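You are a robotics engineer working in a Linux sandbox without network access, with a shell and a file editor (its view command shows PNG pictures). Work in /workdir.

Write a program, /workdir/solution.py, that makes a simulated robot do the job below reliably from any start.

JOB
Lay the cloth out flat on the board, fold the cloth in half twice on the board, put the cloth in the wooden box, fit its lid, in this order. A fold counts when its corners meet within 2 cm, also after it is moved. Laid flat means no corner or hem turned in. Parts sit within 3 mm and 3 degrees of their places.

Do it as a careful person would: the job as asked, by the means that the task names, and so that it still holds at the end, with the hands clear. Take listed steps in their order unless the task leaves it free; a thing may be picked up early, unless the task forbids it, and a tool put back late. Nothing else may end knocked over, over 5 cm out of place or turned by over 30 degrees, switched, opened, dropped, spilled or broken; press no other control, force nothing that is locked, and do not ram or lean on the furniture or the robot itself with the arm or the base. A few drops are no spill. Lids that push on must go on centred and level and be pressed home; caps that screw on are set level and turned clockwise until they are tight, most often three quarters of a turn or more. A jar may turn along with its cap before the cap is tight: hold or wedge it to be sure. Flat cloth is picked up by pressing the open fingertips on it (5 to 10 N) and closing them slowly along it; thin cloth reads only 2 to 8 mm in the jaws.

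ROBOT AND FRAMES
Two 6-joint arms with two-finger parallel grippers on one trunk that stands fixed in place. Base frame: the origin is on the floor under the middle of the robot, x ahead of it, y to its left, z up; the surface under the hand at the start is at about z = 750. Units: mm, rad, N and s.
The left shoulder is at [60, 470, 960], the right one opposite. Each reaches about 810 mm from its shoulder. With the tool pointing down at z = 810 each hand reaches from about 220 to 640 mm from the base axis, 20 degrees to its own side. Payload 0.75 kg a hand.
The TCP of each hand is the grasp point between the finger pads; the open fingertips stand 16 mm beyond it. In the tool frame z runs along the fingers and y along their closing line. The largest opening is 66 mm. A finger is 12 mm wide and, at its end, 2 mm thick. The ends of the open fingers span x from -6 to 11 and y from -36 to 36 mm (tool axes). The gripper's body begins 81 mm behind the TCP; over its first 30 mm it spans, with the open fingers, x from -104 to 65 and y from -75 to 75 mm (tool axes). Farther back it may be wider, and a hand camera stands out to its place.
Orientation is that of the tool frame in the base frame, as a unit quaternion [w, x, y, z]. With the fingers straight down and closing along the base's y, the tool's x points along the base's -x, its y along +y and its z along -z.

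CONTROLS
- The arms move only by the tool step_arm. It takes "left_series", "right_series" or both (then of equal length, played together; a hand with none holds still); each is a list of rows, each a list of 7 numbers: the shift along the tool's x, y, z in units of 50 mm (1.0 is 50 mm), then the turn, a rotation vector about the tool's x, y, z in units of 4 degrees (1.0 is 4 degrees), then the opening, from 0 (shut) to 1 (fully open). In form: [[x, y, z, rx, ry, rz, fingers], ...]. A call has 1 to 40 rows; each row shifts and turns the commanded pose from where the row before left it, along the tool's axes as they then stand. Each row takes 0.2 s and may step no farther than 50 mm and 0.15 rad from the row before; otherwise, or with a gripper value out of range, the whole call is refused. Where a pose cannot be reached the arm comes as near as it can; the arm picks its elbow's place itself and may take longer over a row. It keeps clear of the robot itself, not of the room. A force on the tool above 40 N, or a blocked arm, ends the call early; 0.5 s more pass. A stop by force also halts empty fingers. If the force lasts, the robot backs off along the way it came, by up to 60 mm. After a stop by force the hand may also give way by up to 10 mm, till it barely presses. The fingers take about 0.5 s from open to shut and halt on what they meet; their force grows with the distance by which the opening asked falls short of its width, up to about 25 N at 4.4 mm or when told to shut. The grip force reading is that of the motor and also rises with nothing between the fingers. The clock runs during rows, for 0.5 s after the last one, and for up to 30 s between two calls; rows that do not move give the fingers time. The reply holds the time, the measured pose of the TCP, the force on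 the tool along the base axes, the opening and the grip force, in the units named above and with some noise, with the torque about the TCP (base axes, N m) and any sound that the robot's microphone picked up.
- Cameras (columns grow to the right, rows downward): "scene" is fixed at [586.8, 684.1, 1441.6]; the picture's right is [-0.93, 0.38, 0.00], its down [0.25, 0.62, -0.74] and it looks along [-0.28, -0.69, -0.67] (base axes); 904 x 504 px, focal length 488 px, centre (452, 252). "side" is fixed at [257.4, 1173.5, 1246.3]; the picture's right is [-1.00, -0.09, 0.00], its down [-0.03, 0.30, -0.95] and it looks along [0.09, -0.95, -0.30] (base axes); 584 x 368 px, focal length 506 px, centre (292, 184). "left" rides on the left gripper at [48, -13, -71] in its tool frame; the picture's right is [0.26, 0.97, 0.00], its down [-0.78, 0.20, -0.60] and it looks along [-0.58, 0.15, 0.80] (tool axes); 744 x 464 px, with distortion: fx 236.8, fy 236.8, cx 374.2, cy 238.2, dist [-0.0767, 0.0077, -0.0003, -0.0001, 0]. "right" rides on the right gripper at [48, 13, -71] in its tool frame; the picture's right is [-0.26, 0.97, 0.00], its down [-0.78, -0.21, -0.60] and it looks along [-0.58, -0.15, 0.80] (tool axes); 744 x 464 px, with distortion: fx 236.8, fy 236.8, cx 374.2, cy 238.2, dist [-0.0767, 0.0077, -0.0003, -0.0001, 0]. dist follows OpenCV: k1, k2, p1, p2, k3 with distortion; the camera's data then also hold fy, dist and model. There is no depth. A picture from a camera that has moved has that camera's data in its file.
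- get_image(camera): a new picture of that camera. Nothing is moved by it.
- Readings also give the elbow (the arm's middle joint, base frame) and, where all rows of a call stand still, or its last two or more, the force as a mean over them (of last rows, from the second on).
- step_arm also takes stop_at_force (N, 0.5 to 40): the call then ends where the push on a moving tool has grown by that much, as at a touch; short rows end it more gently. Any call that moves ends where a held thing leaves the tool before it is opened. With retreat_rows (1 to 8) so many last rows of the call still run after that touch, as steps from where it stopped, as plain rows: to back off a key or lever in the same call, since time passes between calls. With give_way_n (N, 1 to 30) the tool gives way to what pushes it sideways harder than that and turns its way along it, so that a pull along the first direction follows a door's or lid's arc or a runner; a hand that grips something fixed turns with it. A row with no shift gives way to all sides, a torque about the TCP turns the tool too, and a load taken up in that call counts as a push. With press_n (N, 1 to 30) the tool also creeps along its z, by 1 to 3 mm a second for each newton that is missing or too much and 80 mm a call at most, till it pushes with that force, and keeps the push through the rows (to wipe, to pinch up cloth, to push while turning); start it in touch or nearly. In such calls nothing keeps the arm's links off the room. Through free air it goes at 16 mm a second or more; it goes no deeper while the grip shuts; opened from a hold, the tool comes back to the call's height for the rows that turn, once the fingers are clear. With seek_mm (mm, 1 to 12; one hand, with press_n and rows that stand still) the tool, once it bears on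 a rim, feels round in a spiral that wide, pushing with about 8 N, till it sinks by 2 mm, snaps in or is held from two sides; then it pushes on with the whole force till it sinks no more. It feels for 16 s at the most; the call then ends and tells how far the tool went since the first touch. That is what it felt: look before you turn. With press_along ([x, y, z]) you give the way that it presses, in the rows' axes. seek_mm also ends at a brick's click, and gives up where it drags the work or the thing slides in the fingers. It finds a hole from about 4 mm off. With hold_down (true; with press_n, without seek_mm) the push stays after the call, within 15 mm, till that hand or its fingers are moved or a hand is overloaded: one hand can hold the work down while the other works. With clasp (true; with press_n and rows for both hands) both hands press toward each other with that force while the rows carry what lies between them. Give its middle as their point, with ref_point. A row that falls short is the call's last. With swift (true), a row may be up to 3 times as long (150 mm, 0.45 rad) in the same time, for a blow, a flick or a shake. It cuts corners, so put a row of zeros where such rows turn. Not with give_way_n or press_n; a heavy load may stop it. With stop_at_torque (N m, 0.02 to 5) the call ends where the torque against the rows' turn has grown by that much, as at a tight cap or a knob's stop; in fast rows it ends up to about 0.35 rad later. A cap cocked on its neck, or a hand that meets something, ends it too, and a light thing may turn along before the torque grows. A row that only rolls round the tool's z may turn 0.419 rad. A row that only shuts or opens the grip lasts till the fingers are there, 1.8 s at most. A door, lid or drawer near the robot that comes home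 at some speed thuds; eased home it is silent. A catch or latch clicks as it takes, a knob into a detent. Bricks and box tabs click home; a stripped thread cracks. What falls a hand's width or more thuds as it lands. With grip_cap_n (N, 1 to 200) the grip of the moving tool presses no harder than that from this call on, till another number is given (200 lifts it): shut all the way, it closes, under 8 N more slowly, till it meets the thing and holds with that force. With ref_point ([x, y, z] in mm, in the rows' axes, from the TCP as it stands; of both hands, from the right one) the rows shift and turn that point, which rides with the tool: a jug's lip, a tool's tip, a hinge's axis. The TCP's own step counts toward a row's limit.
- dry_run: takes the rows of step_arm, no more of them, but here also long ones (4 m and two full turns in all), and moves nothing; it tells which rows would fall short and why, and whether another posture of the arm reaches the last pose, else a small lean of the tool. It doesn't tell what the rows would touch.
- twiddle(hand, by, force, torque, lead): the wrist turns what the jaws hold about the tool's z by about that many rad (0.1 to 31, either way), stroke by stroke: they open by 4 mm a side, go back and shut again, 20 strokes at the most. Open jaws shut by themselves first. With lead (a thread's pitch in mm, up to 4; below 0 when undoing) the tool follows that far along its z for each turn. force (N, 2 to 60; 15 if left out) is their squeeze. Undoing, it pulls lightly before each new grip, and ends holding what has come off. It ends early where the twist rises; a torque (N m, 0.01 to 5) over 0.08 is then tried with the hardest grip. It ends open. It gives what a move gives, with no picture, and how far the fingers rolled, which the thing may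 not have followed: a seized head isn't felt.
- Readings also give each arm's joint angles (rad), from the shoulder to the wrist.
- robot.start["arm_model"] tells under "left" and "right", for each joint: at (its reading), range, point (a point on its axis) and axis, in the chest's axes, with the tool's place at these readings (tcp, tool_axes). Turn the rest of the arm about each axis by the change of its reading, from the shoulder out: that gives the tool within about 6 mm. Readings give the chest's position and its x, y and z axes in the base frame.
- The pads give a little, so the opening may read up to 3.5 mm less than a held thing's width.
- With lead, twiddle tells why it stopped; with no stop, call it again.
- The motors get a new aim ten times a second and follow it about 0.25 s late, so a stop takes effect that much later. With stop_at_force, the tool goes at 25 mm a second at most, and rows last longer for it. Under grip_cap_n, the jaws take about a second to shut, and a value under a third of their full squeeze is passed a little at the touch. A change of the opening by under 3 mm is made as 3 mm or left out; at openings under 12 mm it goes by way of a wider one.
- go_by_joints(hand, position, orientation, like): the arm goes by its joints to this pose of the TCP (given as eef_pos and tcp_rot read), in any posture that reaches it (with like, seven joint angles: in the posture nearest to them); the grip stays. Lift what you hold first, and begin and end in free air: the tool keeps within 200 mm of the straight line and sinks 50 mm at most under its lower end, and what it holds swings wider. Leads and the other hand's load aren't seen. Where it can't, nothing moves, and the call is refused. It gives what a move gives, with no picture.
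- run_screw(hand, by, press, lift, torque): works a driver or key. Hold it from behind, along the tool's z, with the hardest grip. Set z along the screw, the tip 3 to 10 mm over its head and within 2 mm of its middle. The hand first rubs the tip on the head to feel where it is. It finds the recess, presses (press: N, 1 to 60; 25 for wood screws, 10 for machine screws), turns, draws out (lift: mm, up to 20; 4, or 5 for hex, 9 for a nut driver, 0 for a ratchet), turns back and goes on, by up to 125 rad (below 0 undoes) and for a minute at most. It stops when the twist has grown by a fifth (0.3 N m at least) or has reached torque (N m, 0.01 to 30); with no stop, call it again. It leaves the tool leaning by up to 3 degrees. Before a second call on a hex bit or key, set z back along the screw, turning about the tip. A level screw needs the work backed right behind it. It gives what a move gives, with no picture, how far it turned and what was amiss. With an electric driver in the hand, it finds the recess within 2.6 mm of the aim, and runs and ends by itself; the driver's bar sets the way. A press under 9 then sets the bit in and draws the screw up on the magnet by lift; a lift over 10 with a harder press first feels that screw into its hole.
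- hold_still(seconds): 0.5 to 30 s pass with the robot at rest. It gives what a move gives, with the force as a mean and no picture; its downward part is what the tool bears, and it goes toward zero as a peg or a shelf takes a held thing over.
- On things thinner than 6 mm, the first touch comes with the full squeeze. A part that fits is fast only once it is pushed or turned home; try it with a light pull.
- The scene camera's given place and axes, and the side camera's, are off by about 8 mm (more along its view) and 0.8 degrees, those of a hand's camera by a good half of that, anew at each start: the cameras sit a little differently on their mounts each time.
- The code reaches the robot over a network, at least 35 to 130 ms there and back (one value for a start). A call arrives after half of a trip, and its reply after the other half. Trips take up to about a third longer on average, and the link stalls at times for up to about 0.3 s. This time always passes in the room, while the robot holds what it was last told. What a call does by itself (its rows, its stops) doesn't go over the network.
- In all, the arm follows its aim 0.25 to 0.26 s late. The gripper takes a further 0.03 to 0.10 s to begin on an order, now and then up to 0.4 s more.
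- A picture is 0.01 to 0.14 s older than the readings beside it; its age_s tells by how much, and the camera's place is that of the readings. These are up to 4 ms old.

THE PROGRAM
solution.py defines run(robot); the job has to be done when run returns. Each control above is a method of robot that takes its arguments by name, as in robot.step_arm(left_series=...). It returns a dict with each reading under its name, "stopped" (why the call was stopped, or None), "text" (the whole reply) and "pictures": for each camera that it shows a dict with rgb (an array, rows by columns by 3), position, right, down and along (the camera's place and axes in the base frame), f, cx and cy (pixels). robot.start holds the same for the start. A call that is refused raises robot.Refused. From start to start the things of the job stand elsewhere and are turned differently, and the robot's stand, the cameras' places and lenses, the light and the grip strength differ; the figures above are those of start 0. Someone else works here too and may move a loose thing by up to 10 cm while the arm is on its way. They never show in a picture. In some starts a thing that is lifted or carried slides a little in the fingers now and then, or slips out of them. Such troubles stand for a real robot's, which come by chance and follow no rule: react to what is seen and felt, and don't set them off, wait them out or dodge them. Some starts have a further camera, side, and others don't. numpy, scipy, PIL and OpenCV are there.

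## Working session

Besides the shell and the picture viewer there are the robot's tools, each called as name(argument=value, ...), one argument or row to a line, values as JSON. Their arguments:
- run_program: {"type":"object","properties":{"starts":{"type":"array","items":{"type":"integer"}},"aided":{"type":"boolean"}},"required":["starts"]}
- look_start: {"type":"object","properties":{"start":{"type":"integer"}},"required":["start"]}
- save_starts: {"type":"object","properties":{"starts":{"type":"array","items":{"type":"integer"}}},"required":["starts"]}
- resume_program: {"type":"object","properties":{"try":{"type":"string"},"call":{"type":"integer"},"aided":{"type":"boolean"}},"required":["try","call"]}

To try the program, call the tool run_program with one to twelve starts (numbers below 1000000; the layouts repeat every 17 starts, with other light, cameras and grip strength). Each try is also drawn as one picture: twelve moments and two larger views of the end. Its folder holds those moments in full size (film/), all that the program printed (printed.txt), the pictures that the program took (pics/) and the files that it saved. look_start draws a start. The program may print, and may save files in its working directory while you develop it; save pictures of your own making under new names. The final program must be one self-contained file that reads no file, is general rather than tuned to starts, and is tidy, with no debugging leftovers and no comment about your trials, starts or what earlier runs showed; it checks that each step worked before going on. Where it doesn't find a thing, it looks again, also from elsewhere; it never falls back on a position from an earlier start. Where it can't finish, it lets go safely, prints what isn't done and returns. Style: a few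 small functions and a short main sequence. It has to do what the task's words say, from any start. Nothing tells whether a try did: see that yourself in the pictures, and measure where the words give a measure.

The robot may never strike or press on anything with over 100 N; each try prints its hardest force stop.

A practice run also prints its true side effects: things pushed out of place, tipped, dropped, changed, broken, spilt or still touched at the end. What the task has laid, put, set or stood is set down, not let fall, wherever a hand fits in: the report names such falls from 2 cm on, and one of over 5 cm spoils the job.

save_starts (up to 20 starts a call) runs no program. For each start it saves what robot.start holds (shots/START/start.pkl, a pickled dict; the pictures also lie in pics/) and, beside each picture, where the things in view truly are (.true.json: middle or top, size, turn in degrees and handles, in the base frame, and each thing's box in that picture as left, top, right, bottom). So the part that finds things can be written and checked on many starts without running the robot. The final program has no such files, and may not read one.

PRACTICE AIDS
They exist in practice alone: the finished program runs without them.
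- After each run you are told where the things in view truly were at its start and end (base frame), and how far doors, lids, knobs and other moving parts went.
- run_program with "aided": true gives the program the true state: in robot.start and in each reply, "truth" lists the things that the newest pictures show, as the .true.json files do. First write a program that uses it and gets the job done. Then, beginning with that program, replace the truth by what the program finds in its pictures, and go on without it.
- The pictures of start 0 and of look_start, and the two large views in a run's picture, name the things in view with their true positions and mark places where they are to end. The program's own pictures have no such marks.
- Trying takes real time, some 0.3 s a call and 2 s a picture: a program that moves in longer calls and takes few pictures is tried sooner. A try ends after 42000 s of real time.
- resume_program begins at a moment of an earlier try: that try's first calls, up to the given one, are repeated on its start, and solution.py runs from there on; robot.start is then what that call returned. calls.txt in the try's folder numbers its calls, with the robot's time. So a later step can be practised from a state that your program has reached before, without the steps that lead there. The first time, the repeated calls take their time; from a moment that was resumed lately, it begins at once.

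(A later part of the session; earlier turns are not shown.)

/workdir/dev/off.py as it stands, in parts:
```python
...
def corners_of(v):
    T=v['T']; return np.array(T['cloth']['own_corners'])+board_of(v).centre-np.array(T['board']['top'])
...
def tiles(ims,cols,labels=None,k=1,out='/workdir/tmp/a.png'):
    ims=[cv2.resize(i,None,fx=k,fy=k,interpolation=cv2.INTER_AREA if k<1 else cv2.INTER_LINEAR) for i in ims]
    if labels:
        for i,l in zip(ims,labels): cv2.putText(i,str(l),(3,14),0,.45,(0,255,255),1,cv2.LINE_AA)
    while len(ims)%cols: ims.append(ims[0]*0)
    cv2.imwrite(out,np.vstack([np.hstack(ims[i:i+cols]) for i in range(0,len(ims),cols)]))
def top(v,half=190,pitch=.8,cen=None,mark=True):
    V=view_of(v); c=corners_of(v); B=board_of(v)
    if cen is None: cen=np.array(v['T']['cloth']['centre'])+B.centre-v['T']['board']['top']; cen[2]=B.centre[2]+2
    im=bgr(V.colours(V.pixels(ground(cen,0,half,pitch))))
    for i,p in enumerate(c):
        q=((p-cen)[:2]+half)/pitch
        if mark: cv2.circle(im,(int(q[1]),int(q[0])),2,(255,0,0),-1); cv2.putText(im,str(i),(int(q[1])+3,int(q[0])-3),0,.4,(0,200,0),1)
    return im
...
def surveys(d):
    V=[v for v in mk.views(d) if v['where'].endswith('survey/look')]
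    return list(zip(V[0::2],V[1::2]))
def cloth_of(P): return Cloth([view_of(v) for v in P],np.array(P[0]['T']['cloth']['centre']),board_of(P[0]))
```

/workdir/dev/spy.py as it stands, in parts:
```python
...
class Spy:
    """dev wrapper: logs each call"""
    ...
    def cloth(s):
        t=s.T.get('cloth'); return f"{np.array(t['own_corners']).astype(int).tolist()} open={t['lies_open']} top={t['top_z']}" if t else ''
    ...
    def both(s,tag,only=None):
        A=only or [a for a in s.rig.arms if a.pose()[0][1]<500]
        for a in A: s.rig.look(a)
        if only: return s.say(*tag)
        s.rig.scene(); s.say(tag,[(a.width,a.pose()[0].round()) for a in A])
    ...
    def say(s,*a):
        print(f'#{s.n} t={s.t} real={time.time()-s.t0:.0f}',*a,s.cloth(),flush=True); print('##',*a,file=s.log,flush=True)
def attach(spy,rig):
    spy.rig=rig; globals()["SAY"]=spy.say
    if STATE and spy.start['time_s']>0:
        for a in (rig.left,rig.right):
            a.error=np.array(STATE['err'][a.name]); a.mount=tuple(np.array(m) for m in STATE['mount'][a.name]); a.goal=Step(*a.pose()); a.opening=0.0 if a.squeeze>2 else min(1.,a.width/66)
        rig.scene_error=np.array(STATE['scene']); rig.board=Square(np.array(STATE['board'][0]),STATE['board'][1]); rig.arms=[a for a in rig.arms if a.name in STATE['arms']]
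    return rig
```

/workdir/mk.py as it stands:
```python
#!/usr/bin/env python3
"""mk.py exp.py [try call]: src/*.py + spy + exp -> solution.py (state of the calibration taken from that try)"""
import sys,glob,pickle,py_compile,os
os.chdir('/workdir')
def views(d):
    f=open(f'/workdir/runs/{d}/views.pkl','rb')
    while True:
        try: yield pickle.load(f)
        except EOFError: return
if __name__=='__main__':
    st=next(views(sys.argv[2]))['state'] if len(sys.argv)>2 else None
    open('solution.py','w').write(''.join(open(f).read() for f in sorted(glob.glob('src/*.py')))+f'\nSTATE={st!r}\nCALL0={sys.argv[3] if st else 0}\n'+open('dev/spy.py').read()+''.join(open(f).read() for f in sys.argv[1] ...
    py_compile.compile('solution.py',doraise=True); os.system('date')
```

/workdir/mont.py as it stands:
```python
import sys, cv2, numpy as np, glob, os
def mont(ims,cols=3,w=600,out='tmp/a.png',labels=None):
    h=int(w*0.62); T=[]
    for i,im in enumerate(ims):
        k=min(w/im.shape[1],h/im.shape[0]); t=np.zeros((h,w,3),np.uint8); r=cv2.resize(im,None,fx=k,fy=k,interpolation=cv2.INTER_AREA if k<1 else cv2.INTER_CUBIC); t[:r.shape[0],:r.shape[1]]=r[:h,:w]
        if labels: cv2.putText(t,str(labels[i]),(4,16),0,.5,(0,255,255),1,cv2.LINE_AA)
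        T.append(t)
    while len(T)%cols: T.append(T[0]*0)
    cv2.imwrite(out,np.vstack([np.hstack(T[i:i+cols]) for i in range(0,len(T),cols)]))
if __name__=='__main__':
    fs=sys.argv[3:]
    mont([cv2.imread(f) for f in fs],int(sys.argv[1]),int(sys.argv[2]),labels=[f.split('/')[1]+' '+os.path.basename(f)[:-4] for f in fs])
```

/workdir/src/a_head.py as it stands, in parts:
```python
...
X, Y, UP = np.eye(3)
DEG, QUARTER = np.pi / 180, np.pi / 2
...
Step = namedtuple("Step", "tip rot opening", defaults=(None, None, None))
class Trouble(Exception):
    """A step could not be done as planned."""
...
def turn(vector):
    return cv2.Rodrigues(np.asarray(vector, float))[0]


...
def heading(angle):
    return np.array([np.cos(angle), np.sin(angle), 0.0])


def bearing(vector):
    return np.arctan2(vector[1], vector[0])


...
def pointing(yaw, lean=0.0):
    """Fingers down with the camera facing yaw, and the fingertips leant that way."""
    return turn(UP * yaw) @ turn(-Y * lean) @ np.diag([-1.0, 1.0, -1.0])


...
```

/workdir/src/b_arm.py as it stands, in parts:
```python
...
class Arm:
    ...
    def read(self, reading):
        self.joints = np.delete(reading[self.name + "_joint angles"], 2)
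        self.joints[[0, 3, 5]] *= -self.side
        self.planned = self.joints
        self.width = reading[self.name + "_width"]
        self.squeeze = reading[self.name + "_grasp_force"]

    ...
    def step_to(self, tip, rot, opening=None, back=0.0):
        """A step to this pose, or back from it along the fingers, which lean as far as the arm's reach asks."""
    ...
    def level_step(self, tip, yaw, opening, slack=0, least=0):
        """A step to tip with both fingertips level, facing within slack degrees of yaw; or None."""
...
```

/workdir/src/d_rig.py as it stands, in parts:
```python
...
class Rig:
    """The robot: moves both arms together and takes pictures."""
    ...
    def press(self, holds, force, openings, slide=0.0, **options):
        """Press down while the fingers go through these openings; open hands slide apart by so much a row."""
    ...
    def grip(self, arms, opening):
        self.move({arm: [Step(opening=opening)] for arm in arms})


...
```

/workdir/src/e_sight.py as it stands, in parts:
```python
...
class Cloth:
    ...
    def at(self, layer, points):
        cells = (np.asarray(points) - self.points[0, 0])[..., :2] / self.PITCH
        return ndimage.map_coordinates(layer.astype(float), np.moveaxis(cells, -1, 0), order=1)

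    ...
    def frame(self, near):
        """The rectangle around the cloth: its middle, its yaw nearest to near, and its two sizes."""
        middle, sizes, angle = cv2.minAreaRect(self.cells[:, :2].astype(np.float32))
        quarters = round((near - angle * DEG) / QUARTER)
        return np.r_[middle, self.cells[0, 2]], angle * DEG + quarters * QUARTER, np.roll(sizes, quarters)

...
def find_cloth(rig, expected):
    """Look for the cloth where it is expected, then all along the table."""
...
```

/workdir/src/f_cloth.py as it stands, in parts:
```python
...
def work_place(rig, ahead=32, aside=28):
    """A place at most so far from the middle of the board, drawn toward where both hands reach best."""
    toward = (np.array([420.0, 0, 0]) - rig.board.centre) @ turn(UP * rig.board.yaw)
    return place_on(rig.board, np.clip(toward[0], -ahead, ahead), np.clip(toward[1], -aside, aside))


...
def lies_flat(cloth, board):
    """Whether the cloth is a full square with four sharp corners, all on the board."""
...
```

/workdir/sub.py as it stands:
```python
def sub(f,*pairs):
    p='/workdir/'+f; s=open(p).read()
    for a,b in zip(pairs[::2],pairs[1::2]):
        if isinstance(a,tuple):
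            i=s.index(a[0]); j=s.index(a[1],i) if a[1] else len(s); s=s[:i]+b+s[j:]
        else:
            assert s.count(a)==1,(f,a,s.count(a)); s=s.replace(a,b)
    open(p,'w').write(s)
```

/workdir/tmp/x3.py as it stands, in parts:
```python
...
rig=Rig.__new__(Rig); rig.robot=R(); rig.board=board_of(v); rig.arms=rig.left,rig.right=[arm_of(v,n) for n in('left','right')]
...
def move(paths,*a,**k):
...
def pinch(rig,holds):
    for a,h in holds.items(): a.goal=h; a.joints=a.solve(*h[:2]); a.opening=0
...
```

View /workdir/tmp/a.png

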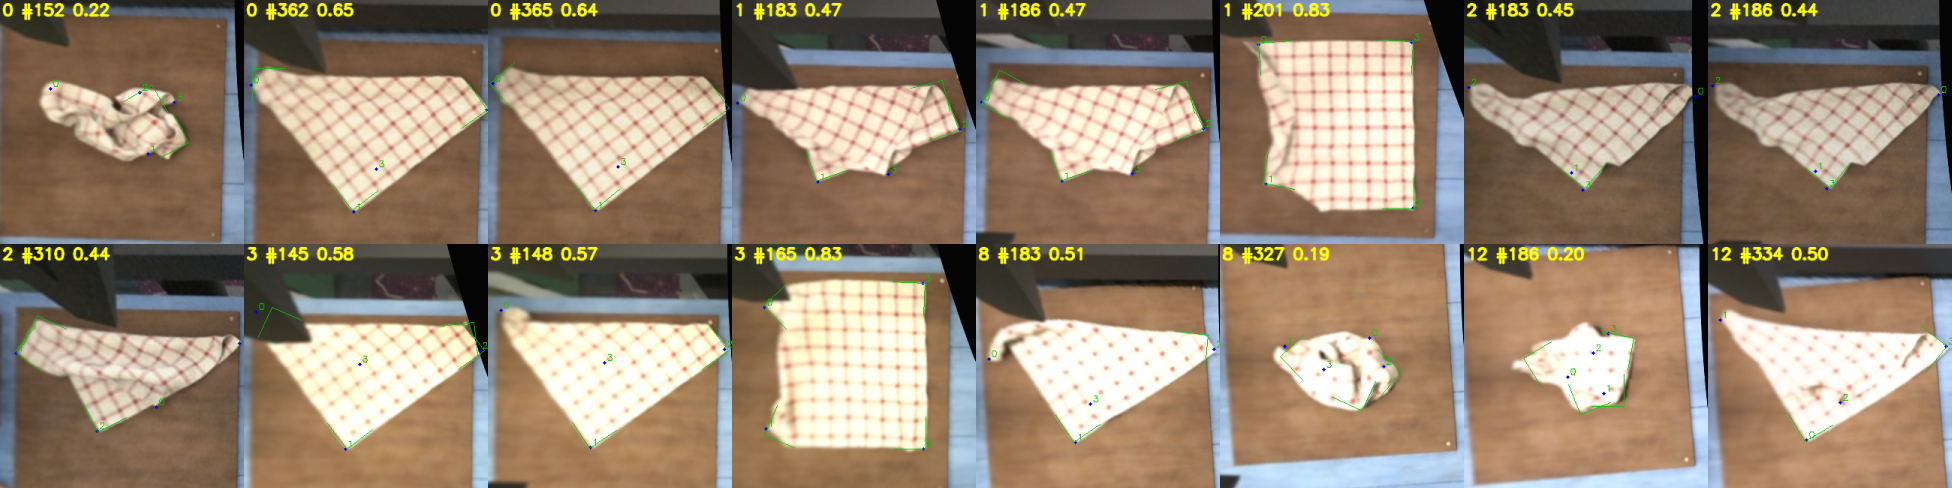

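```bash
cd /workdir
mkdir -p dev/v070 && cp src/*.py dev/v070/; cat dev/v054/f_cloth.py | sed -n '/^def corner_hold/,$p' | head -190; sed -n '/def tips/,/^def /p' dev/v054/e_sight.py
```

```text
def corner_hold(arm, corner, facing=None, opening=1.0):
    """A pose with the fingers astride a corner, or as nearly so as the arm reaches; or None."""
    tip = corner.place + heading(corner.inward) * BITE
    outward = bearing(tip - arm.shoulder)
    facing = outward + wrap((corner.inward if facing is None else facing) - outward, np.pi)
    return arm.level_step(tip, facing, opening, 20) or arm.level_step(tip, facing, min(opening, .8), 90)


def pair_holds(cloth, pair):
    """Holds astride two tips. Open cloth is taken by its side hems instead, which rolls its corners less."""
    if cloth.share < NEARLY_OPEN:
        return {arm: corner_hold(arm, tip) for arm, tip in pair.items()}
    left, right = pair.values()
    return {arm: corner_hold(arm, tip, bearing(left.place - right.place) + QUARTER * (P['v'] != 'g'), .7) for arm, tip in pair.items()}


def turned_hold(arm, hold, tip, angle):
    """A level pose at tip, turned from hold by this angle as far as the wrist allows."""
    yaw = bearing(hold.rot[:, 1]) - QUARTER
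    outward = bearing(tip - arm.shoulder)
    yaw = outward + np.clip(wrap(yaw - outward) + wrap(angle), -2.2, 2.2)
    return arm.level_step(tip, yaw, None, 30) or Step(tip, pointing(yaw))


def shake_out(rig, cloth):
    """Hang the cloth from the left hand and lay it down lengthwise. Gives where it then lies."""
    hold = next(filter(None, (corner_hold(rig.left, tip) for tip in cloth.tips())), None)
    if not hold:
        return fetch(rig, cloth.cells[length(cloth.cells - work_place(rig)).argsort()[len(cloth.cells) // 10]])
    end = Step(np.array([370.0, -90.0, rig.board.centre[2] + 10]), pointing(-60 * DEG))
    pinch(rig, {rig.left: hold}, 7)
    rig.carry({rig.left: Step(hold.tip + UP * 330, hold.rot)})
    lay_down(rig, {rig.left: end}, -Y, 410)
    rig.grip([rig.left], 1.0)
    return end.tip + Y * 190


def best_pair(rig, cloth, used):
    """The tips that are likeliest to be the ends of one hem, one for each hand and not both just used."""
    def rating(pair):
        span = length(pair[0].place - pair[1].place)
        again = cloth.share < NEARLY_OPEN and all(length((used - tip.place)[:, :2]).min() < 65 for tip in pair)
        handy = np.interp(span, (140, 250, 330, 350), (0, 1, 1, .3))
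        handy *= abs(pair[0].place - pair[1].place)[1] / span + (3 if cloth.share < NEARLY_OPEN else 0)
        return pair[0].chance * pair[1].chance * handy / (1 + 9 * again)

    for pair in sorted(filter(rating, combinations(cloth.tips(), 2)), key=rating, reverse=True)[:8]:
        for left, right in sorted(permutations(pair), key=lambda order: order[1].place[1]):
            if left.place[1] > right.place[1] - 80:
                holds = pair_holds(cloth, {rig.left: left, rig.right: right})
                if all(holds.values()) and apart(holds):
                    return {rig.left: left, rig.right: right}
    return None


def hold_apart(rig, holds, span):
    """Hold the hands high over the board, this far apart if the cloth lets them. Gives how far they got."""
    rig.carry({arm: Step(work_place(rig) + Y * arm.side * span / 2 + UP * 330, hold.rot)
               for arm, hold in holds.items()})
    return length(rig.left.pose()[0] - rig.right.pose()[0])


def draw_taut(rig, holds, span):
    """Draw the hands apart till the cloth holds them back. Gives its length between them."""
    for span in np.arange(min(span - 10, 260), 440, 18):
        reached = hold_apart(rig, holds, span)
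        if reached < span - 12:
            break
    return reached - 13


def stretch_out(rig, cloth, pair, turn_over):
    """Hang the cloth between both hands, draw it taut and lay it on the board. Gives where it then lies."""
    def ends(span):
        middle = work_place(rig) - X * 6 + across * max(span / 2 - 148, 0)
        middle += UP * 20 - way * 112 if turn_over else UP * 8 + way * 137
        return {arm: turned_hold(arm, hold, middle + across * arm.side * span / 2,
                                 bearing(-way - across * arm.side) - pair[arm].inward) for arm, hold in holds.items()}

    holds = pair_holds(cloth, pair)
    left, right = (tip.place for tip in pair.values())
    way, across, _ = turn(UP * rig.board.yaw).T
    way = way * np.sign(np.cross(left - right, cloth.cells.mean(0) - right)[2])
    pinch(rig, holds, 7)
    span = length(rig.left.goal.tip - rig.right.goal.tip) - 2
    rig.carry(shifted({arm: arm.goal for arm in holds}, UP * 200))
    if cloth.share >= NEARLY_OPEN and length(left - right) > CLOTH - 25:
        hold_apart(rig, ends(span), span)
    else:
        span = draw_taut(rig, ends(CLOTH - 25), span)
    SAY('span', int(length(left - right)), int(span), [arm.width for arm in holds], P['v'] + 'so'[int(abs(left - right)[1] > abs(left - right)[0])], int(way[0] > 0))
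    lay_down(rig, ends(span), -way if turn_over else way, np.interp(span, (300, 400), (285, 215)))
    rig.grip(holds, 1.0)
    return work_place(rig)


def stroke(rig, corners, height):
    """Sweep the shut fingers at this height from inside the cloth out over these corners."""
    ends = {arm: arm.level_step(corner.place - heading(corner.inward) * 10, -arm.side * 20 * DEG, .1, 40)
            for arm, corner in corners.items()}
    if all(ends.values()):
        rig.move({arm: [rig.rise(arm)] for arm in corners})
        for speed, path in ((220, ((80, 110), (80, 30))), (60, ((80, height), (40, height), (0, height), (0, 40)))):
            rig.move({arm: [arm.step_to(end.tip + heading(corners[arm].inward) * inside + UP * up, *end[1:])
                            for inside, up in path] for arm, end in ends.items()}, speed)


def smooth(rig, cloth):
    """Stroke the four corners of the open cloth flat. Gives where it then lies."""
    middle = cloth.cells.mean(0)
    corners = [Corner(place, bearing(middle - place)) for place in cloth.outer_corners(rig.board.yaw)]
    for pair in (corners[::3], corners[1:3]):
        if off_centre(rig.board, pair[1].place) < BOARD / 2:
            stroke(rig, dict(zip(rig.arms, pair)), P['h'])
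    SAY('span 0 0 []', 'Sm', P['h'])
    return middle


def lies_flat(cloth, board):
    """Whether the cloth is a full square with four sharp corners, all on the board."""
    corners = cloth.outer_corners(board.yaw)
    sides = length(corners - np.roll(corners, 1, 0))
    blunt = max(length(cloth.cells - corner).min() for corner in corners)
    SAY('flat?', round(cloth.share, 2), sides.round(), round(blunt, 1), int(off_centre(board, corners).max()), [round(float(c.chance), 2) for c in cloth.tips()[:5]])
    return cloth.share > .95 and sides.min() > CLOTH - 15 and blunt < 9 and off_centre(board, corners).max() < BOARD / 2 - 4


def spread(rig):
    """Shake and stretch the cloth till it lies flat on the board."""
    place, used, shares = place_on(rig.board, 0, 300), np.zeros((1, 3)), []
    for _ in range(16):
        with recovering(rig):
            cloth = find_cloth(rig, place)
            lies_flat(cloth, rig.board)
            if cloth.share > NEARLY_OPEN:
                P['h'] = int(np.random.choice([2, 4]))
                cloth = find_cloth(rig, smooth(rig, cloth))
                if lies_flat(cloth, rig.board):
                    return cloth
            P['v'] = 'A' if cloth.share < NEARLY_OPEN else 'ffggc'[np.random.randint(5)]
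            shares.append(cloth.share)
            stuck = len(shares) > 4 and max(shares[-3:]) < min(max(shares[:-3]) + .05, NEARLY_OPEN)
            pair = not stuck and np.ptp(cloth.cells, axis=0).max() > 240 and best_pair(rig, cloth, used)
            place, shares = cloth.cells.mean(0), shares if pair else []
            place = stretch_out(rig, cloth, pair, P['v'] in 'fg') if pair else shake_out(rig, cloth)
        used = np.array([arm.goal.tip for arm in rig.arms])
    raise Trouble("the cloth does not come to lie flat")


@contextmanager
def recovering(rig):
    """Report trouble, let go safely and carry on."""
    try:
        yield
    except (Trouble, rig.robot.Refused) as trouble:
        SAY('TROUBLE', [arm.width for arm in rig.arms])
        print(trouble)
        with suppress(Trouble, rig.robot.Refused):
            let_go(rig)


    def tips(self):
        """The tips of the outline, likeliest first. The cloth's own corners are sharp, low and far out."""
        def around(layer, radius):
            disc = length(ground(np.zeros(3), 0, radius, self.PITCH)) < radius
            return cv2.filter2D(layer.astype(float), -1, disc / disc.sum())

        blunt = np.where(self.mask, around(self.mask, 30), 1)
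        odds = 6.7 - 26 * blunt - 6 * around(self.raised, 36) + length(self.points - self.cells.mean(0)) / 65
        peaks = (odds == ndimage.maximum_filter(odds, 25)) & (blunt < .45) & self.roomy
        return sorted((Corner(place, bearing(self.cells[length(self.cells - place) < 45].mean(0) - place), chance)
                       for place, chance in zip(self.points[peaks], expit(odds[peaks]))), key=lambda tip: -tip.chance)


def lookout(arm, centre):
```

```bash
cd /workdir && cat > tmp/y1.py <<'E'
exec(open('/workdir/dev/off.py').read())
ims=[];L=[]
for r in ('049','050','054'):
  for d in sorted(glob.glob(f'/workdir/runs/{r}_*')):
    d=d.split('/')[-1]; k=0; last=None
    for P in surveys(d):
        o=P[0]['T']['cloth']['lies_open']
        c=corners_of(P[0])
        if last is None or abs(c-last).max()>25: k+=1
        last=c
        if o>.78:
            ims.append(top(P[0],195,1.7,mark=False)); L.append(f'{d[1:3]}_{d[9:]} #{P[1]["n"]} r{k-1} {o}'); break
tiles(ims,9,L,.95)
E
python3 tmp/y1.py
```

```text
(no output)
```

View /workdir/tmp/a.png

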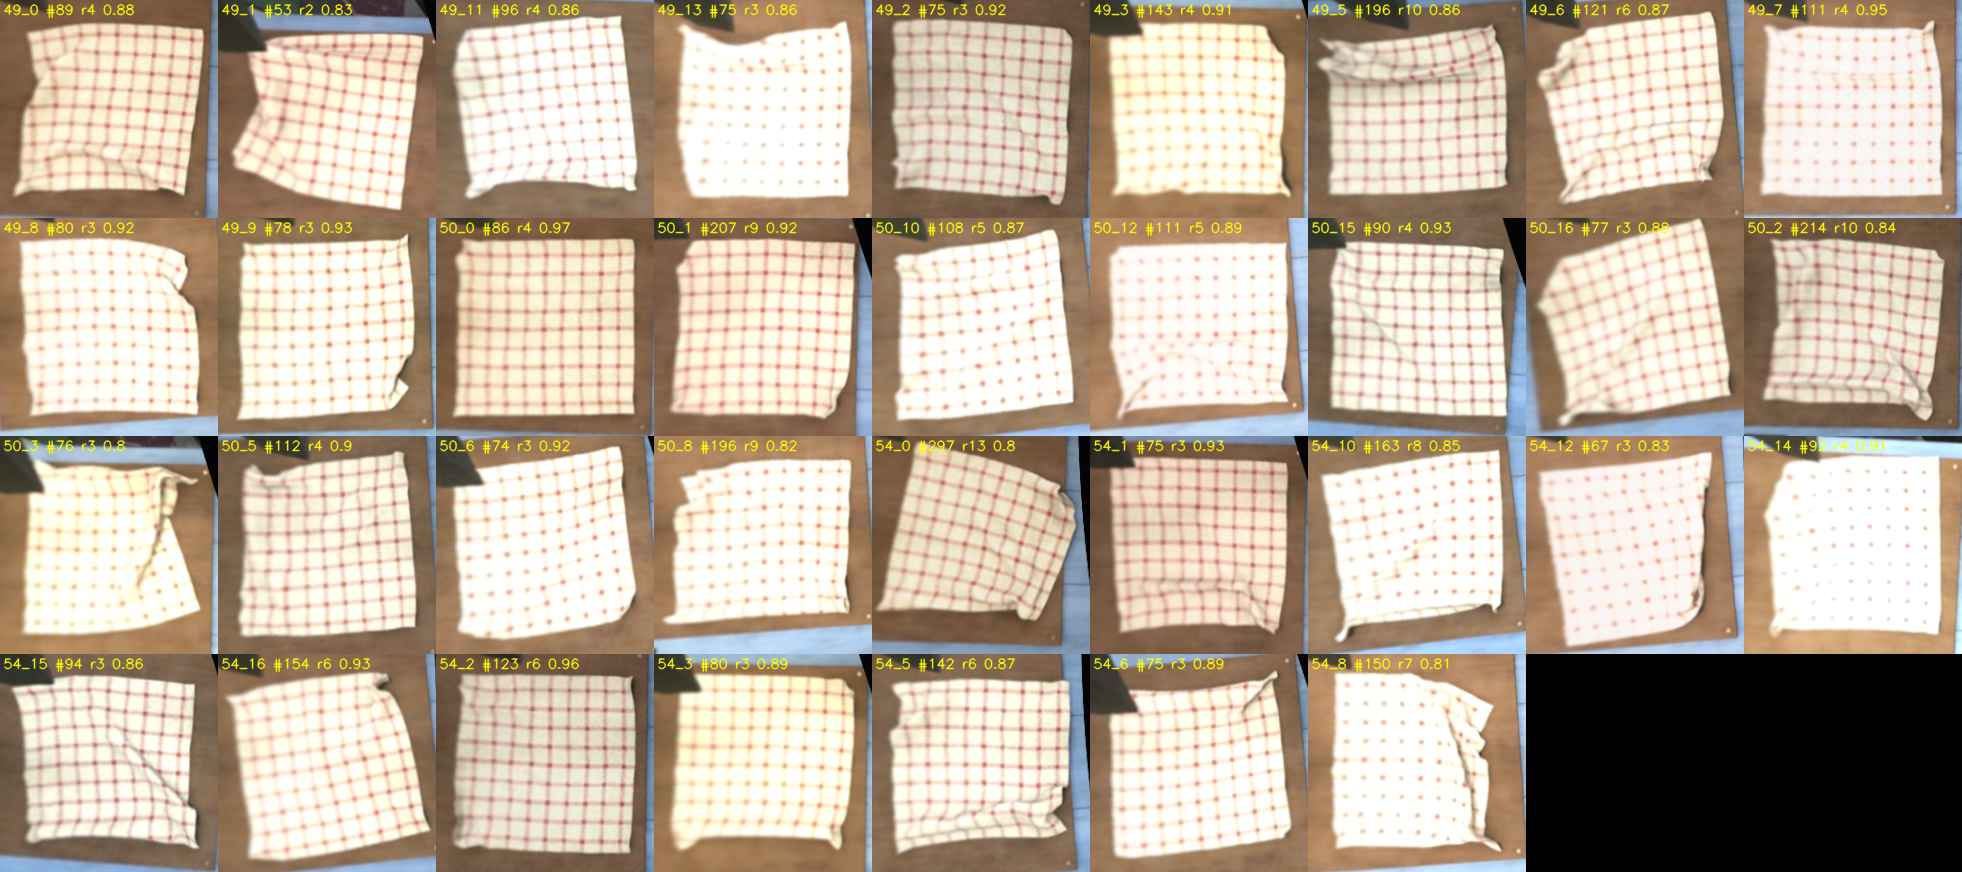

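```bash
cd /workdir && cat > dev/hem.py <<'E'
def comb_hem(rig, cloth, arm, ends):
    """Lift the middle of a side hem, and draw its ends through the lightly shut fingers of the hand on that side."""
    holder = rig.arms[arm is rig.left]
    middle, yaw, _ = cloth.frame(rig.board.yaw)
    out = heading(yaw + arm.side * QUARTER)
    middle = middle + out * cloth.at(cloth.mask, middle + np.arange(220)[:, None] * out).sum()
    hold = {holder: holder.level_step(middle - out * 19, bearing(out), .66, 10, 6)}
    pinch(rig, hold)
    SAY('pinched', holder.width)
    for end in ends:
        way = heading(yaw) * end

        def held(along, up):
            return holder.step_to(middle - out * 30 + way * along + UP * up, pointing(bearing(out), 45 * DEG))

        def jaws(along, inside, up, roll, opening=None, back=0):
            rot = pointing(bearing(-out), 45 * DEG) @ turn(UP * roll * DEG * end * arm.side)
            return arm.step_to(middle - out * inside + way * along + UP * up, rot, opening, back)

        rig.move({holder: [held(-40, 70)], arm: [jaws(-8, -20, 130, 50, 1.0)]})
        rig.move({arm: [jaws(-8, -10, 40, 50)]}, 130)
        rig.robot.both(('before',), [arm])
        rig.move({arm: [jaws(-8, 20, 28, 50), jaws(-8, 50, 27, 50)]}, 80)
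        rig.robot.both(('at',), [arm])
        rig.grip([arm], .3)
        rig.move({arm: [Step(opening=P['gap'] / 66), Step(), Step()]}, grip_cap_n=200)
        rig.robot.both(('bit', arm.width, arm.squeeze), [arm])
        for along, up, roll in ((35, 55, 75), (60, 45, 90), (85, 40, 90), (105, 40, 90), (150, 40, 90)):
            rig.move({holder: [held(-40, up)], arm: [jaws(along, 45, 30, roll)]}, 60)
            rig.robot.both(('slid', along, arm.width, arm.squeeze), [arm])
        rig.move({arm: [jaws(150, 0, 130, 50)]})
    rig.move({holder: [Step(hold[holder].tip + UP * 10, hold[holder].rot)]}, 100)
    rig.press(hold, 3, [0.0] * 6 + [*np.linspace(.2, .6, 7)])
E
cat > tmp/x5.py <<'E'
"""kinematic dry run with a fake robot"""
exec(open('/workdir/tmp/x3.py').read().split('class Hanging')[0])
exec(open('/workdir/dev/hem.py').read()); P={'gap':3}
rig.press=lambda *a,**k:None
C=cloth_of(surveys('070_start3')[-1]); C.points=C.points+[float(a) for a in sys.argv[1:4]]; C.cells=C.points[C.mask]; print(C.frame(0))
for a in rig.arms:
    comb_hem(rig,C,a,(1,-1)); print(a.goal.rot)
E
python3 tmp/x5.py 0 90 0 | cut -c1-170
```

```text
(array([422.3, -28.5, 753.9]), 0.017697267204118978, array([319.6, 297.1]))
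comb_hem r [380.  88. 824.] [ 49  46  72  56  35 -78] l [411. 138. 884.] [-29  19 109 -58  43 155] gap 74 span 84-515 low 754
comb_hem l [412. 128. 794.] [-30  32 108 -67  37 166] gap 26 span 53-84 low 774
comb_hem l [412.  98. 782.] [-34  36 104 -68  35 164] gap 25 span 53-59 low 762
comb_hem l [413.  68. 781.] [-37  38 101 -73  33 167] gap 18 span 53-57 low 759
comb_hem r [380.  88. 809.] [ 49  48  73  58  34 -80] l [456.  74. 784.] [ -33   41   95  -71   36 -167] gap 14 span 57-80 low 754
comb_hem r [380.  88. 799.] [ 49  49  72  60  33 -82] l [481.  75. 784.] [ -32   44   86  -61   40 -163] gap 38 span 80-102 low 755
comb_hem r [380.  88. 794.] [ 49  50  72  60  33 -83] l [505.  75. 784.] [ -30   48   79  -57   42 -167] gap 47 span 102-126 low 756
comb_hem r [380.  88. 794.] [ 49  50  72  60  33 -83] l [525.  75. 784.] [ -29   50   76  -59   43 -164] gap 56 span 126-146 low 755
comb_hem r [380.  88. 794.] [ 49  50  72  60  33 -83] l [570.  76. 784.] [ -26   57   63  -57   46 -166] gap 65 span 146-191 low 754
comb_hem l [570. 121. 884.] [-23  45  63 -45  59 139] gap 86 span 191-212 low 754
comb_hem r [460.  89. 824.] [ 43  59  47  48  48 -69] l [427. 139. 884.] [-28  21 106 -57  44  54] gap 65 span 78-212 low 794
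comb_hem l [428. 129. 794.] [-29  33 107 -70  38  71] gap 25 span 51-84 low 772
comb_hem l [428.  99. 782.] [-32  37 103 -71  36  69] gap 23 span 53-59 low 760
comb_hem l [429.  69. 781.] [-36  39  98 -70  34  65] gap 18 span 53-57 low 759
comb_hem r [460.  89. 809.] [ 43  60  47  49  47 -71] l [386.  73. 784.] [-39  34 108 -78  31  47] gap 14 span 57-80 low 757
comb_hem r [460.  89. 799.] [ 43  61  47  49  46 -72] l [361.  72. 784.] [-41  32 113 -84  30  36] gap 39 span 80-102 low 756
comb_hem r [460.  89. 794.] [ 43  62  47  50  46 -72] l [336.  72. 784.] [-44  30 117 -90  28  41] gap 47 span 102-126 low 756
comb_hem r [460.  89. 794.] [ 43  62  47  50  46 -72] l [316.  72. 784.] [-46  29 120 -95  27  45] gap 56 span 126-146 low 756
comb_hem r [460.  89. 794.] [ 43  62  47  50  46 -72] l [271.  71. 784.] [ -52   26  127 -108   25   54] gap 65 span 146-191 low 756
comb_hem l [270. 116. 884.] [-46   4 132 -73  28  59] gap 75 span 190-212 low 756
comb_hem r [420. 100. 764.] [ 49  64  43  32  49 -55] gap 84 span 193-212 low 764
[[-0.8  0.6  0. ]
 [ 0.4  0.6 -0.7]
 [-0.5 -0.5 -0.7]]
comb_hem l [ 384. -101.  824.] [-54  47  71 -47  30  73] r [ 416. -151.  884.] [  23   20  107   63   49 -157] gap 9 span 70-211 low 754
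comb_hem r [ 416. -141.  794.] [  25   33  105   70   43 -166] gap 26 span 54-84 low 774
comb_hem r [ 416. -111.  782.] [  28   36  102   72   41 -164] gap 25 span 53-59 low 762
comb_hem r [415. -81. 781.] [  32   38  100   77   39 -167] gap 18 span 53-57 low 759
comb_hem l [ 384. -101.  809.] [-54  49  71 -49  29  76] r [458. -85. 784.] [ 28  42  92  75  42 168] gap 14 span 57-80 low 754
comb_hem l [ 384. -101.  799.] [-54  50  71 -51  29  77] r [483. -84. 784.] [ 27  46  83  66  46 163] gap 38 span 80-102 low 755
comb_hem l [ 384. -101.  794.] [-54  51  71 -51  28  78] r [508. -84. 784.] [ 26  49  76  62  48 167] gap 47 span 102-126 low 756
comb_hem l [ 384. -101.  794.] [-54  51  71 -51  28  78] r [528. -84. 784.] [ 24  52  72  64  49 165] gap 56 span 126-146 low 755
comb_hem l [ 384. -101.  794.] [-54  51  71 -51  28  78] r [573. -83. 784.] [ 22  59  57  61  53 168] gap 65 span 146-191 low 754
comb_hem r [ 574. -128.  884.] [  18   48   56   51   66 -138] gap 86 span 191-212 low 754
comb_hem l [ 464. -100.  824.] [-48  59  48 -39  43  66] r [ 432. -150.  884.] [ 22  23 103  62  50 -56] gap 65 span 78-212 low 794
comb_hem r [ 432. -140.  794.] [ 23  35 104  73  44 -70] gap 25 span 51-84 low 772
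comb_hem r [ 432. -110.  782.] [ 27  38 100  75  42 -69] gap 23 span 53-59 low 760
comb_hem r [431. -80. 781.] [ 31  40  96  74  40 -65] gap 18 span 53-57 low 759
comb_hem l [ 464. -100.  809.] [-48  61  48 -40  42  68] r [388. -86. 784.] [ 33  35 106  82  37 -47] gap 14 span 57-80 low 757
comb_hem l [ 464. -100.  799.] [-48  62  48 -41  41  69] r [363. -87. 784.] [ 35  32 112  87  35 -36] gap 39 span 80-102 low 756
comb_hem l [ 464. -100.  794.] [-48  62  48 -42  40  70] r [338. -87. 784.] [ 37  30 116  93  34 -41] gap 47 span 102-126 low 756
comb_hem l [ 464. -100.  794.] [-48  62  48 -42  40  70] r [318. -87. 784.] [ 39  29 120  97  33 -45] gap 56 span 126-146 low 756
comb_hem l [ 464. -100.  794.] [-48  62  48 -42  40  70] r [273. -88. 784.] [ 45  26 128 109  31 -54] gap 65 span 146-191 low 756
comb_hem r [ 274. -133.  884.] [ 38   4 133  79  35 -63] gap 75 span 190-212 low 756
comb_hem l [ 424. -112.  764.] [-54  65  41 -23  46  50] gap 84 span 193-212 low 764
[[-0.8 -0.7 -0. ]
 [-0.5  0.5  0.7]
 [-0.5  0.5 -0.7]]
```

```bash
cd /workdir && python3 - <<'E'
from sub import sub
sub('dev/hem.py',"turn(UP * roll * DEG * end * arm.side)","turn(-UP * (90 + (90 - roll) * end) * DEG * arm.side)")
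E
python3 tmp/x5.py -20 120 0 | cut -c1-170 | awk 'NR%3==2'; cat >> tmp/x5.py <<'E'
for x in (340,370,400,430,460):
    print(x,max(y for y in range(0,260,5) if rig.right.level_step(np.array([x,y,745.]),QUARTER,.6,10,6)))
E
python3 tmp/x5.py -20 120 0 | tail -5; grep -h "^#126" runs/066_start8/printed.txt;  grep -h "^#120" runs/050_start12/printed.txt; grep -h "^#87" runs/063_start0/printed.txt
```

```text
comb_hem r [360. 118. 824.] [ 53  49  68  53  34 -71] l [391. 168. 884.] [-26  14 117 -60  43 -20] gap 67 span 84-488 low 754
comb_hem l [393.  98. 781.] [-35  34 110 -78  33  -5] gap 18 span 53-57 low 759
comb_hem r [360. 118. 794.] [ 53  52  68  56  32 -76] l [485. 105. 784.] [-28  43  89 -62  41  21] gap 47 span 102-126 low 756
comb_hem l [550. 151. 884.] [-20  39  74 -47  57 -35] gap 93 span 191-212 low 756
comb_hem l [408. 129. 782.] [-30  33 111 -75  36  77] gap 23 span 53-59 low 760
comb_hem r [440. 119. 799.] [ 47  64  42  46  46 -66] l [341. 102. 784.] [-39  28 121 -89  31  45] gap 39 span 80-102 low 756
comb_hem r [440. 119. 794.] [ 47  65  42  46  45 -66] l [251. 101. 784.] [ -51   22  135 -115   28   62] gap 65 span 146-191 low 756
[[-0.8  0.6  0. ]
comb_hem l [364. -71. 824.] [-54  41  83 -55  27  83] r [ 396. -121.  884.] [ 28  20 108  65  45  25] gap 13 span 74-211 low 754
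comb_hem r [395. -51. 781.] [36 38 99 79 36 14] gap 18 span 53-57 low 759
comb_hem l [364. -71. 794.] [-54  45  83 -61  25  89] r [488. -54. 784.] [ 30  49  77  63  45 -11] gap 47 span 102-126 low 756
comb_hem r [554. -98. 884.] [22 46 60 52 62 43] gap 93 span 191-212 low 756
comb_hem r [412. -80. 782.] [ 32  38 100  77  39 -68] gap 23 span 53-59 low 760
comb_hem l [444. -70. 799.] [-47  53  65 -49  35  80] r [343. -57. 784.] [ 40  33 111  90  32 -35] gap 39 span 80-102 low 756
comb_hem l [444. -70. 794.] [-47  54  65 -49  35  80] r [253. -58. 784.] [ 51  26 125 114  28 -53] gap 65 span 146-191 low 756
[[-0.8 -0.7 -0. ]
340 190
370 175
400 155
430 135
460 110
#126 t=331.5 real=830 flat? 0.94 [280. 307. 311. 309.] 7.1 190 [0.009, 0.01, 0.01, 0.083, 0.116] [[574, -160, 737], [525, 90, 737], [257, 145, 743], [270, -167, 737]] open=0.93 top=757.0
#120 t=235.1 real=449 flat? 0.95 [305. 300. 319. 304.] 15.7 207 [0.95, 0.95, 0.91, 0.44] [[280, 114, 750], [307, -184, 749], [602, -184, 755], [579, 121, 749]] open=0.94 top=764.0
#87 t=209.1 real=388 flat? 0.95 [294. 306. 308. 307.] 15.6 185 [0.009, 0.011, 0.037, 0.055] [[261, -205, 757], [549, -154, 751], [571, 112, 751], [260, 92, 763]] open=0.95 top=770.0
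```

```bash
cd /workdir && cat > dev/e30.py <<'E'
P={'gap':3.0}
def run(robot):
    spy=Spy(robot); rig=attach(spy,Rig(spy))
    try:
        cloth=find_cloth(rig,work_place(rig))
        comb_hem(rig,cloth,rig.left,(1,-1))
        lies_flat(find_cloth(rig,work_place(rig)),rig.board)
    except Exception: import traceback; spy.say(traceback.format_exc()[-700:])
    print(' '*3000)
E
./mk.py dev/hem.py+dev/e30.py 066_start8 126
```

```text
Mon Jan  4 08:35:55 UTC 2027
```

resume_program(
  try="066_start8",
  call=126,
  aided=true,
)

```text
start 8: the program ran to its end; ended at 370 s after 30 calls; force stops 0; side effects: paste cloth is still touched; picture: runs/071_start8/film.png
truly, at the start (base frame, mm): cloth middle [284.0, 316.0, 748.0], its own corners [[249.0, 375.0, 731.0], [190.0, 322.0, 741.0], [388.0, 297.0, 731.0], [300.0, 395.0, 731.0]], 23% lying open; board top [380.0, -14.0, 736.0], turned -86.0 degrees; cloth box top [314.0, -369.0, 736.0], turned -86.0 degrees; wooden lid middle [559.0, -381.0, 752.0], turned 7.0 degrees; wooden box middle [314.0, -369.0, 753.0], turned -86.0 degrees
truly, at the end (base frame, mm): cloth middle [436.0, -13.0, 747.0], its own corners [[576.0, -135.0, 737.0], [534.0, 95.0, 755.0], [372.0, 149.0, 742.0], [266.0, -145.0, 737.0]], 70% lying open; board top [380.0, -14.0, 736.0], turned -86.0 degrees; cloth box top [314.0, -369.0, 736.0], turned -86.0 degrees; wooden lid middle [559.0, -381.0, 752.0], turned 7.0 degrees; benzoin jar middle [761.0, 81.0, 785.0], turned -69.0 degrees; laurel jar middle [754.0, -19.0, 768.0], turned -86.0 degrees; juniper jar middle [748.0, 165.0, 777.0], turned -98.0 degrees; myrrh jar middle [727.0, 265.0, 768.0], turned -106.0 degrees; sage jar middle [754.0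, -145.0, 777.0], turned -84.0 degrees; clove jar middle [720.0, 360.0, 785.0], turned -91.0 degrees; cassia jar middle [780.0, -230.0, 785.0], turned -105.0 degrees
```

```bash
cd /workdir && ./pw 071; cat tmp/v8.py; python3 tmp/v8.py 071_start8 134-160 120 0 640 400 .75 5
```

```text
== 8: #137 pinched 2.2 #141 before #146 bit 7.2 18.9 #149 slid 35 7.2 19.2 #151 slid 60 7.0 18.3 #153 slid 85 7.0 18.3 #155 slid 105 7.0 18.0 #156 Traceback (most recent call last):  File "solution.py", line 1305, in run  comb_hem(rig,cloth,rig.left,(1,-1))  ~~~~~~~~^^^^^^^^^^^^^^^^^^^^^^^^^^^  File "solution.py", line 1295, in comb_hem  rig.move({holder: [held(-40, up)], arm: [jaws(along, 45, 30, roll)]}, 60)  ~~~~~~~~^^^^^^^^^^^^^^^^^^^^^^^^^^^^^^^^^^^^^^^^^^^^^^^^^^^^^^^^^^^^^^^^^  File "solution.py", line 414, in move  raise Trouble(stopped) <run_path>.Trouble: stopped in row 9 (left hand): the arm was blocked; the commanded pose is now the measured one    

"""v8.py dir n1,n2.. [x0 y0 x1 y1] [k] [cols]"""
exec(open('/workdir/dev/off.py').read())
N=[int(x) for x in sys.argv[2].split(',')] if ',' in sys.argv[2] else range(*map(int,sys.argv[2].split('-')))
x0,y0,x1,y1=map(int,sys.argv[3:7]) if len(sys.argv)>6 else (0,0,744,464)
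V=[v for v in mk.views(sys.argv[1]) if v['n'] in N]
def crop(v):
    if v['cam']!='scene': return bgr(pic_of(v)['rgb'][y0:y1,x0:x1])
    c=view_of(v).pixels(np.array(v['T']['cloth']['centre'])); return cv2.resize(bgr(cv2.getRectSubPix(pic_of(v)['rgb'],(int(260*(x1-x0)/(y1-y0)),260),tuple(c))),(x1-x0,y1-y0))
tiles([crop(v) for v in V],int(sys.argv[8]) if len(sys.argv)>8 else len(V),[f"{v['cam'][0]}{v['n']}" for v in V],float(sys.argv[7]) if len(sys.argv)>7 else 1)
```

View /workdir/tmp/a.png

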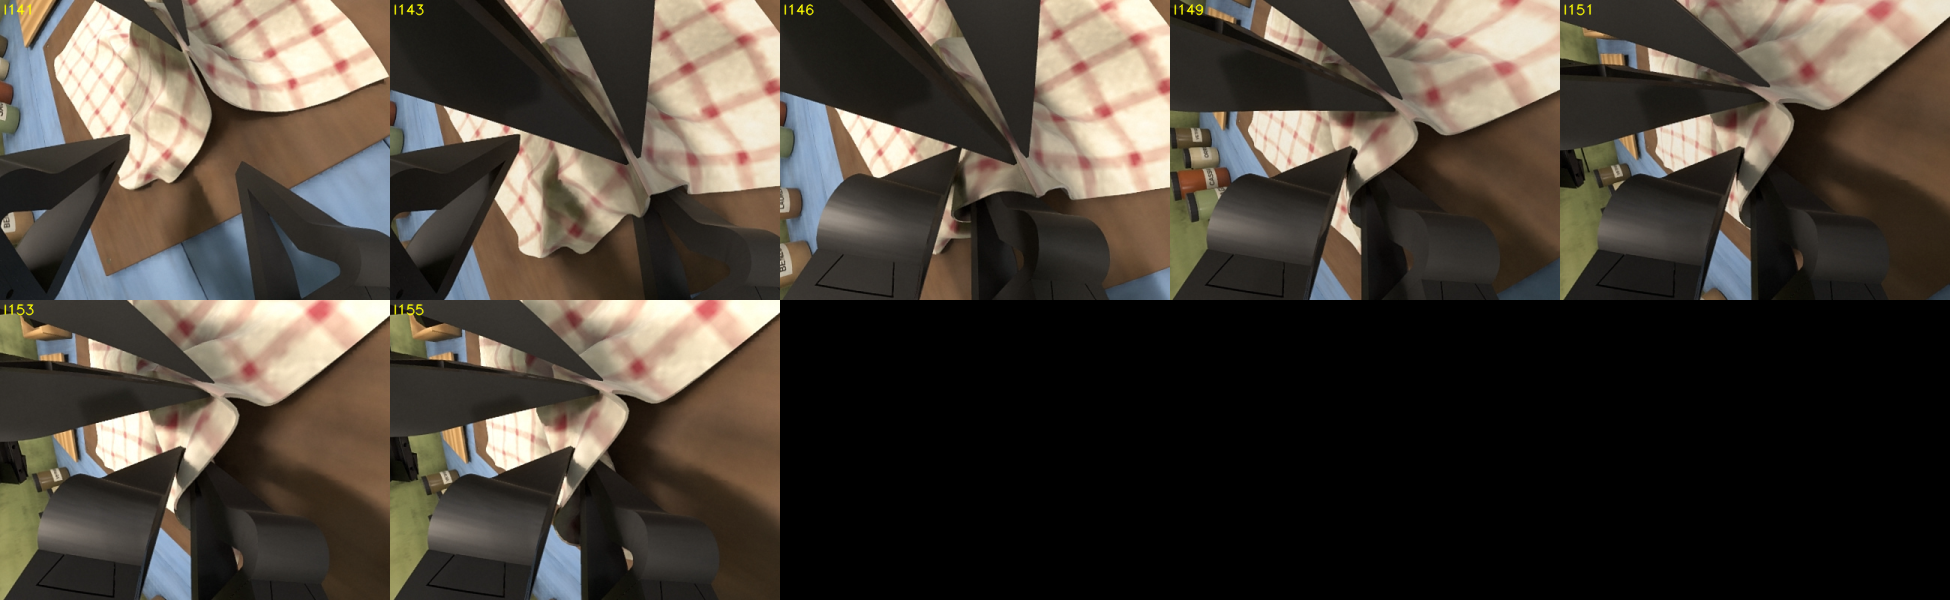

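```bash
cd /workdir && python3 - <<'E'
from sub import sub
sub('dev/hem.py',('        def held(',"    rig.move({holder: [Step(hold[holder]"),'''        def held(along, inside, up):
            return holder.step_to(middle - out * inside + way * along + UP * up, pointing(bearing(out), 45 * DEG))

        def jaws(along, inside, up, roll, opening=None, back=0):
            rot = pointing(bearing(-out), 59 * DEG) @ turn(-UP * (90 + (90 - roll) * end) * DEG * arm.side)
            return arm.step_to(middle - out * inside + way * along + UP * up, rot, opening, back)

        rig.move({holder: [held(0, 50, 100)]})
        rig.move({arm: [jaws(19, 30, 120, 20, .55, 70), jaws(19, 58, 45, 20, .55, 70)]})
        rig.robot.both('before')
        rig.move({arm: [jaws(19, 58, 45, 20)]}, 80)
        rig.robot.both(('at',), [arm])
        for along in (19, 25, 31):
            rig.move({arm: [Step(opening=.2), jaws(along, 58, 45, along)]}, grip_cap_n=200)
            rig.move({arm: [Step(opening=P['gap'] / 66), Step(), Step()]})
            rig.robot.both(('bit', arm.width, arm.squeeze), [arm])
            if arm.squeeze < 8: break
        else: raise Trouble('jam')
        for back, along, up, roll in ((0, 45, 85, 55), (10, 65, 60, 85), (20, 80, 50, 90), (30, 90, 50, 90), (40, 130, 50, 90)):
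            rig.move({holder: [held(-back, 45, up)], arm: [jaws(along, 60, 42, roll)]}, 60)
            rig.robot.both(('slid', along, arm.width, arm.squeeze), [arm])
        rig.move({arm: [jaws(130, 0, 130, 90)]})
''')
E
sed -i "s/'gap':3.0/'gap':2.1/" dev/e30.py; ./mk.py dev/hem.py+dev/e30.py 066_start8 126
```

```text
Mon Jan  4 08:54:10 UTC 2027
```

resume_program(
  try="066_start8",
  call=126,
  aided=true,
)

```text
start 8: the program ran to its end; ended at 414 s after 65 calls; force stops 0; side effects: none; picture: runs/072_start8/film.png
truly, at the start (base frame, mm): cloth middle [284.0, 316.0, 748.0], its own corners [[249.0, 375.0, 731.0], [190.0, 322.0, 741.0], [388.0, 297.0, 731.0], [300.0, 395.0, 731.0]], 23% lying open; board top [380.0, -14.0, 736.0], turned -86.0 degrees; cloth box top [314.0, -369.0, 736.0], turned -86.0 degrees; wooden lid middle [559.0, -381.0, 752.0], turned 7.0 degrees; wooden box middle [314.0, -369.0, 753.0], turned -86.0 degrees
truly, at the end (base frame, mm): cloth middle [377.0, 49.0, 745.0], its own corners [[499.0, -102.0, 737.0], [356.0, 128.0, 748.0], [397.0, 229.0, 731.0], [214.0, -6.0, 737.0]], 58% lying open; board top [380.0, -14.0, 736.0], turned -86.0 degrees; cloth box top [314.0, -369.0, 736.0], turned -86.0 degrees; wooden lid middle [559.0, -381.0, 752.0], turned 7.0 degrees; wooden box middle [314.0, -369.0, 753.0], turned -86.0 degrees
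```

```bash
cd /workdir; ./pw 072;  python3 tmp/v8.py 072_start8 134-186 150 0 610 380 .58 7
```

```text
== 8: #137 pinched 2.4 #143 before [(36.0, array([431., 151., 817])), (2.4, array([413., 96., 835]))] #149 bit 1.9 0.1 #151 slid 45 1.9 0.1 #153 slid 65 1.9 0.1 #155 slid 80 1.9 0.0 #157 slid 90 1.9 0.0 #159 slid 130 1.9 0.1 #165 before [(36.5, array([391., 149., 817])), (2.4, array([413., 98., 835]))] #171 bit 2.6 4.0 #173 slid 45 2.6 4.1 #175 slid 65 2.6 3.8 #177 slid 80 2.6 4.1 #179 slid 90 2.9 3.4 #184 slid 130 1.9 1.7 #191 flat? 0.56 [259 125 282 283] 16.6 238 [0.011, 0.012, 0.015, 0.094, 0.13] open=0.58   
```

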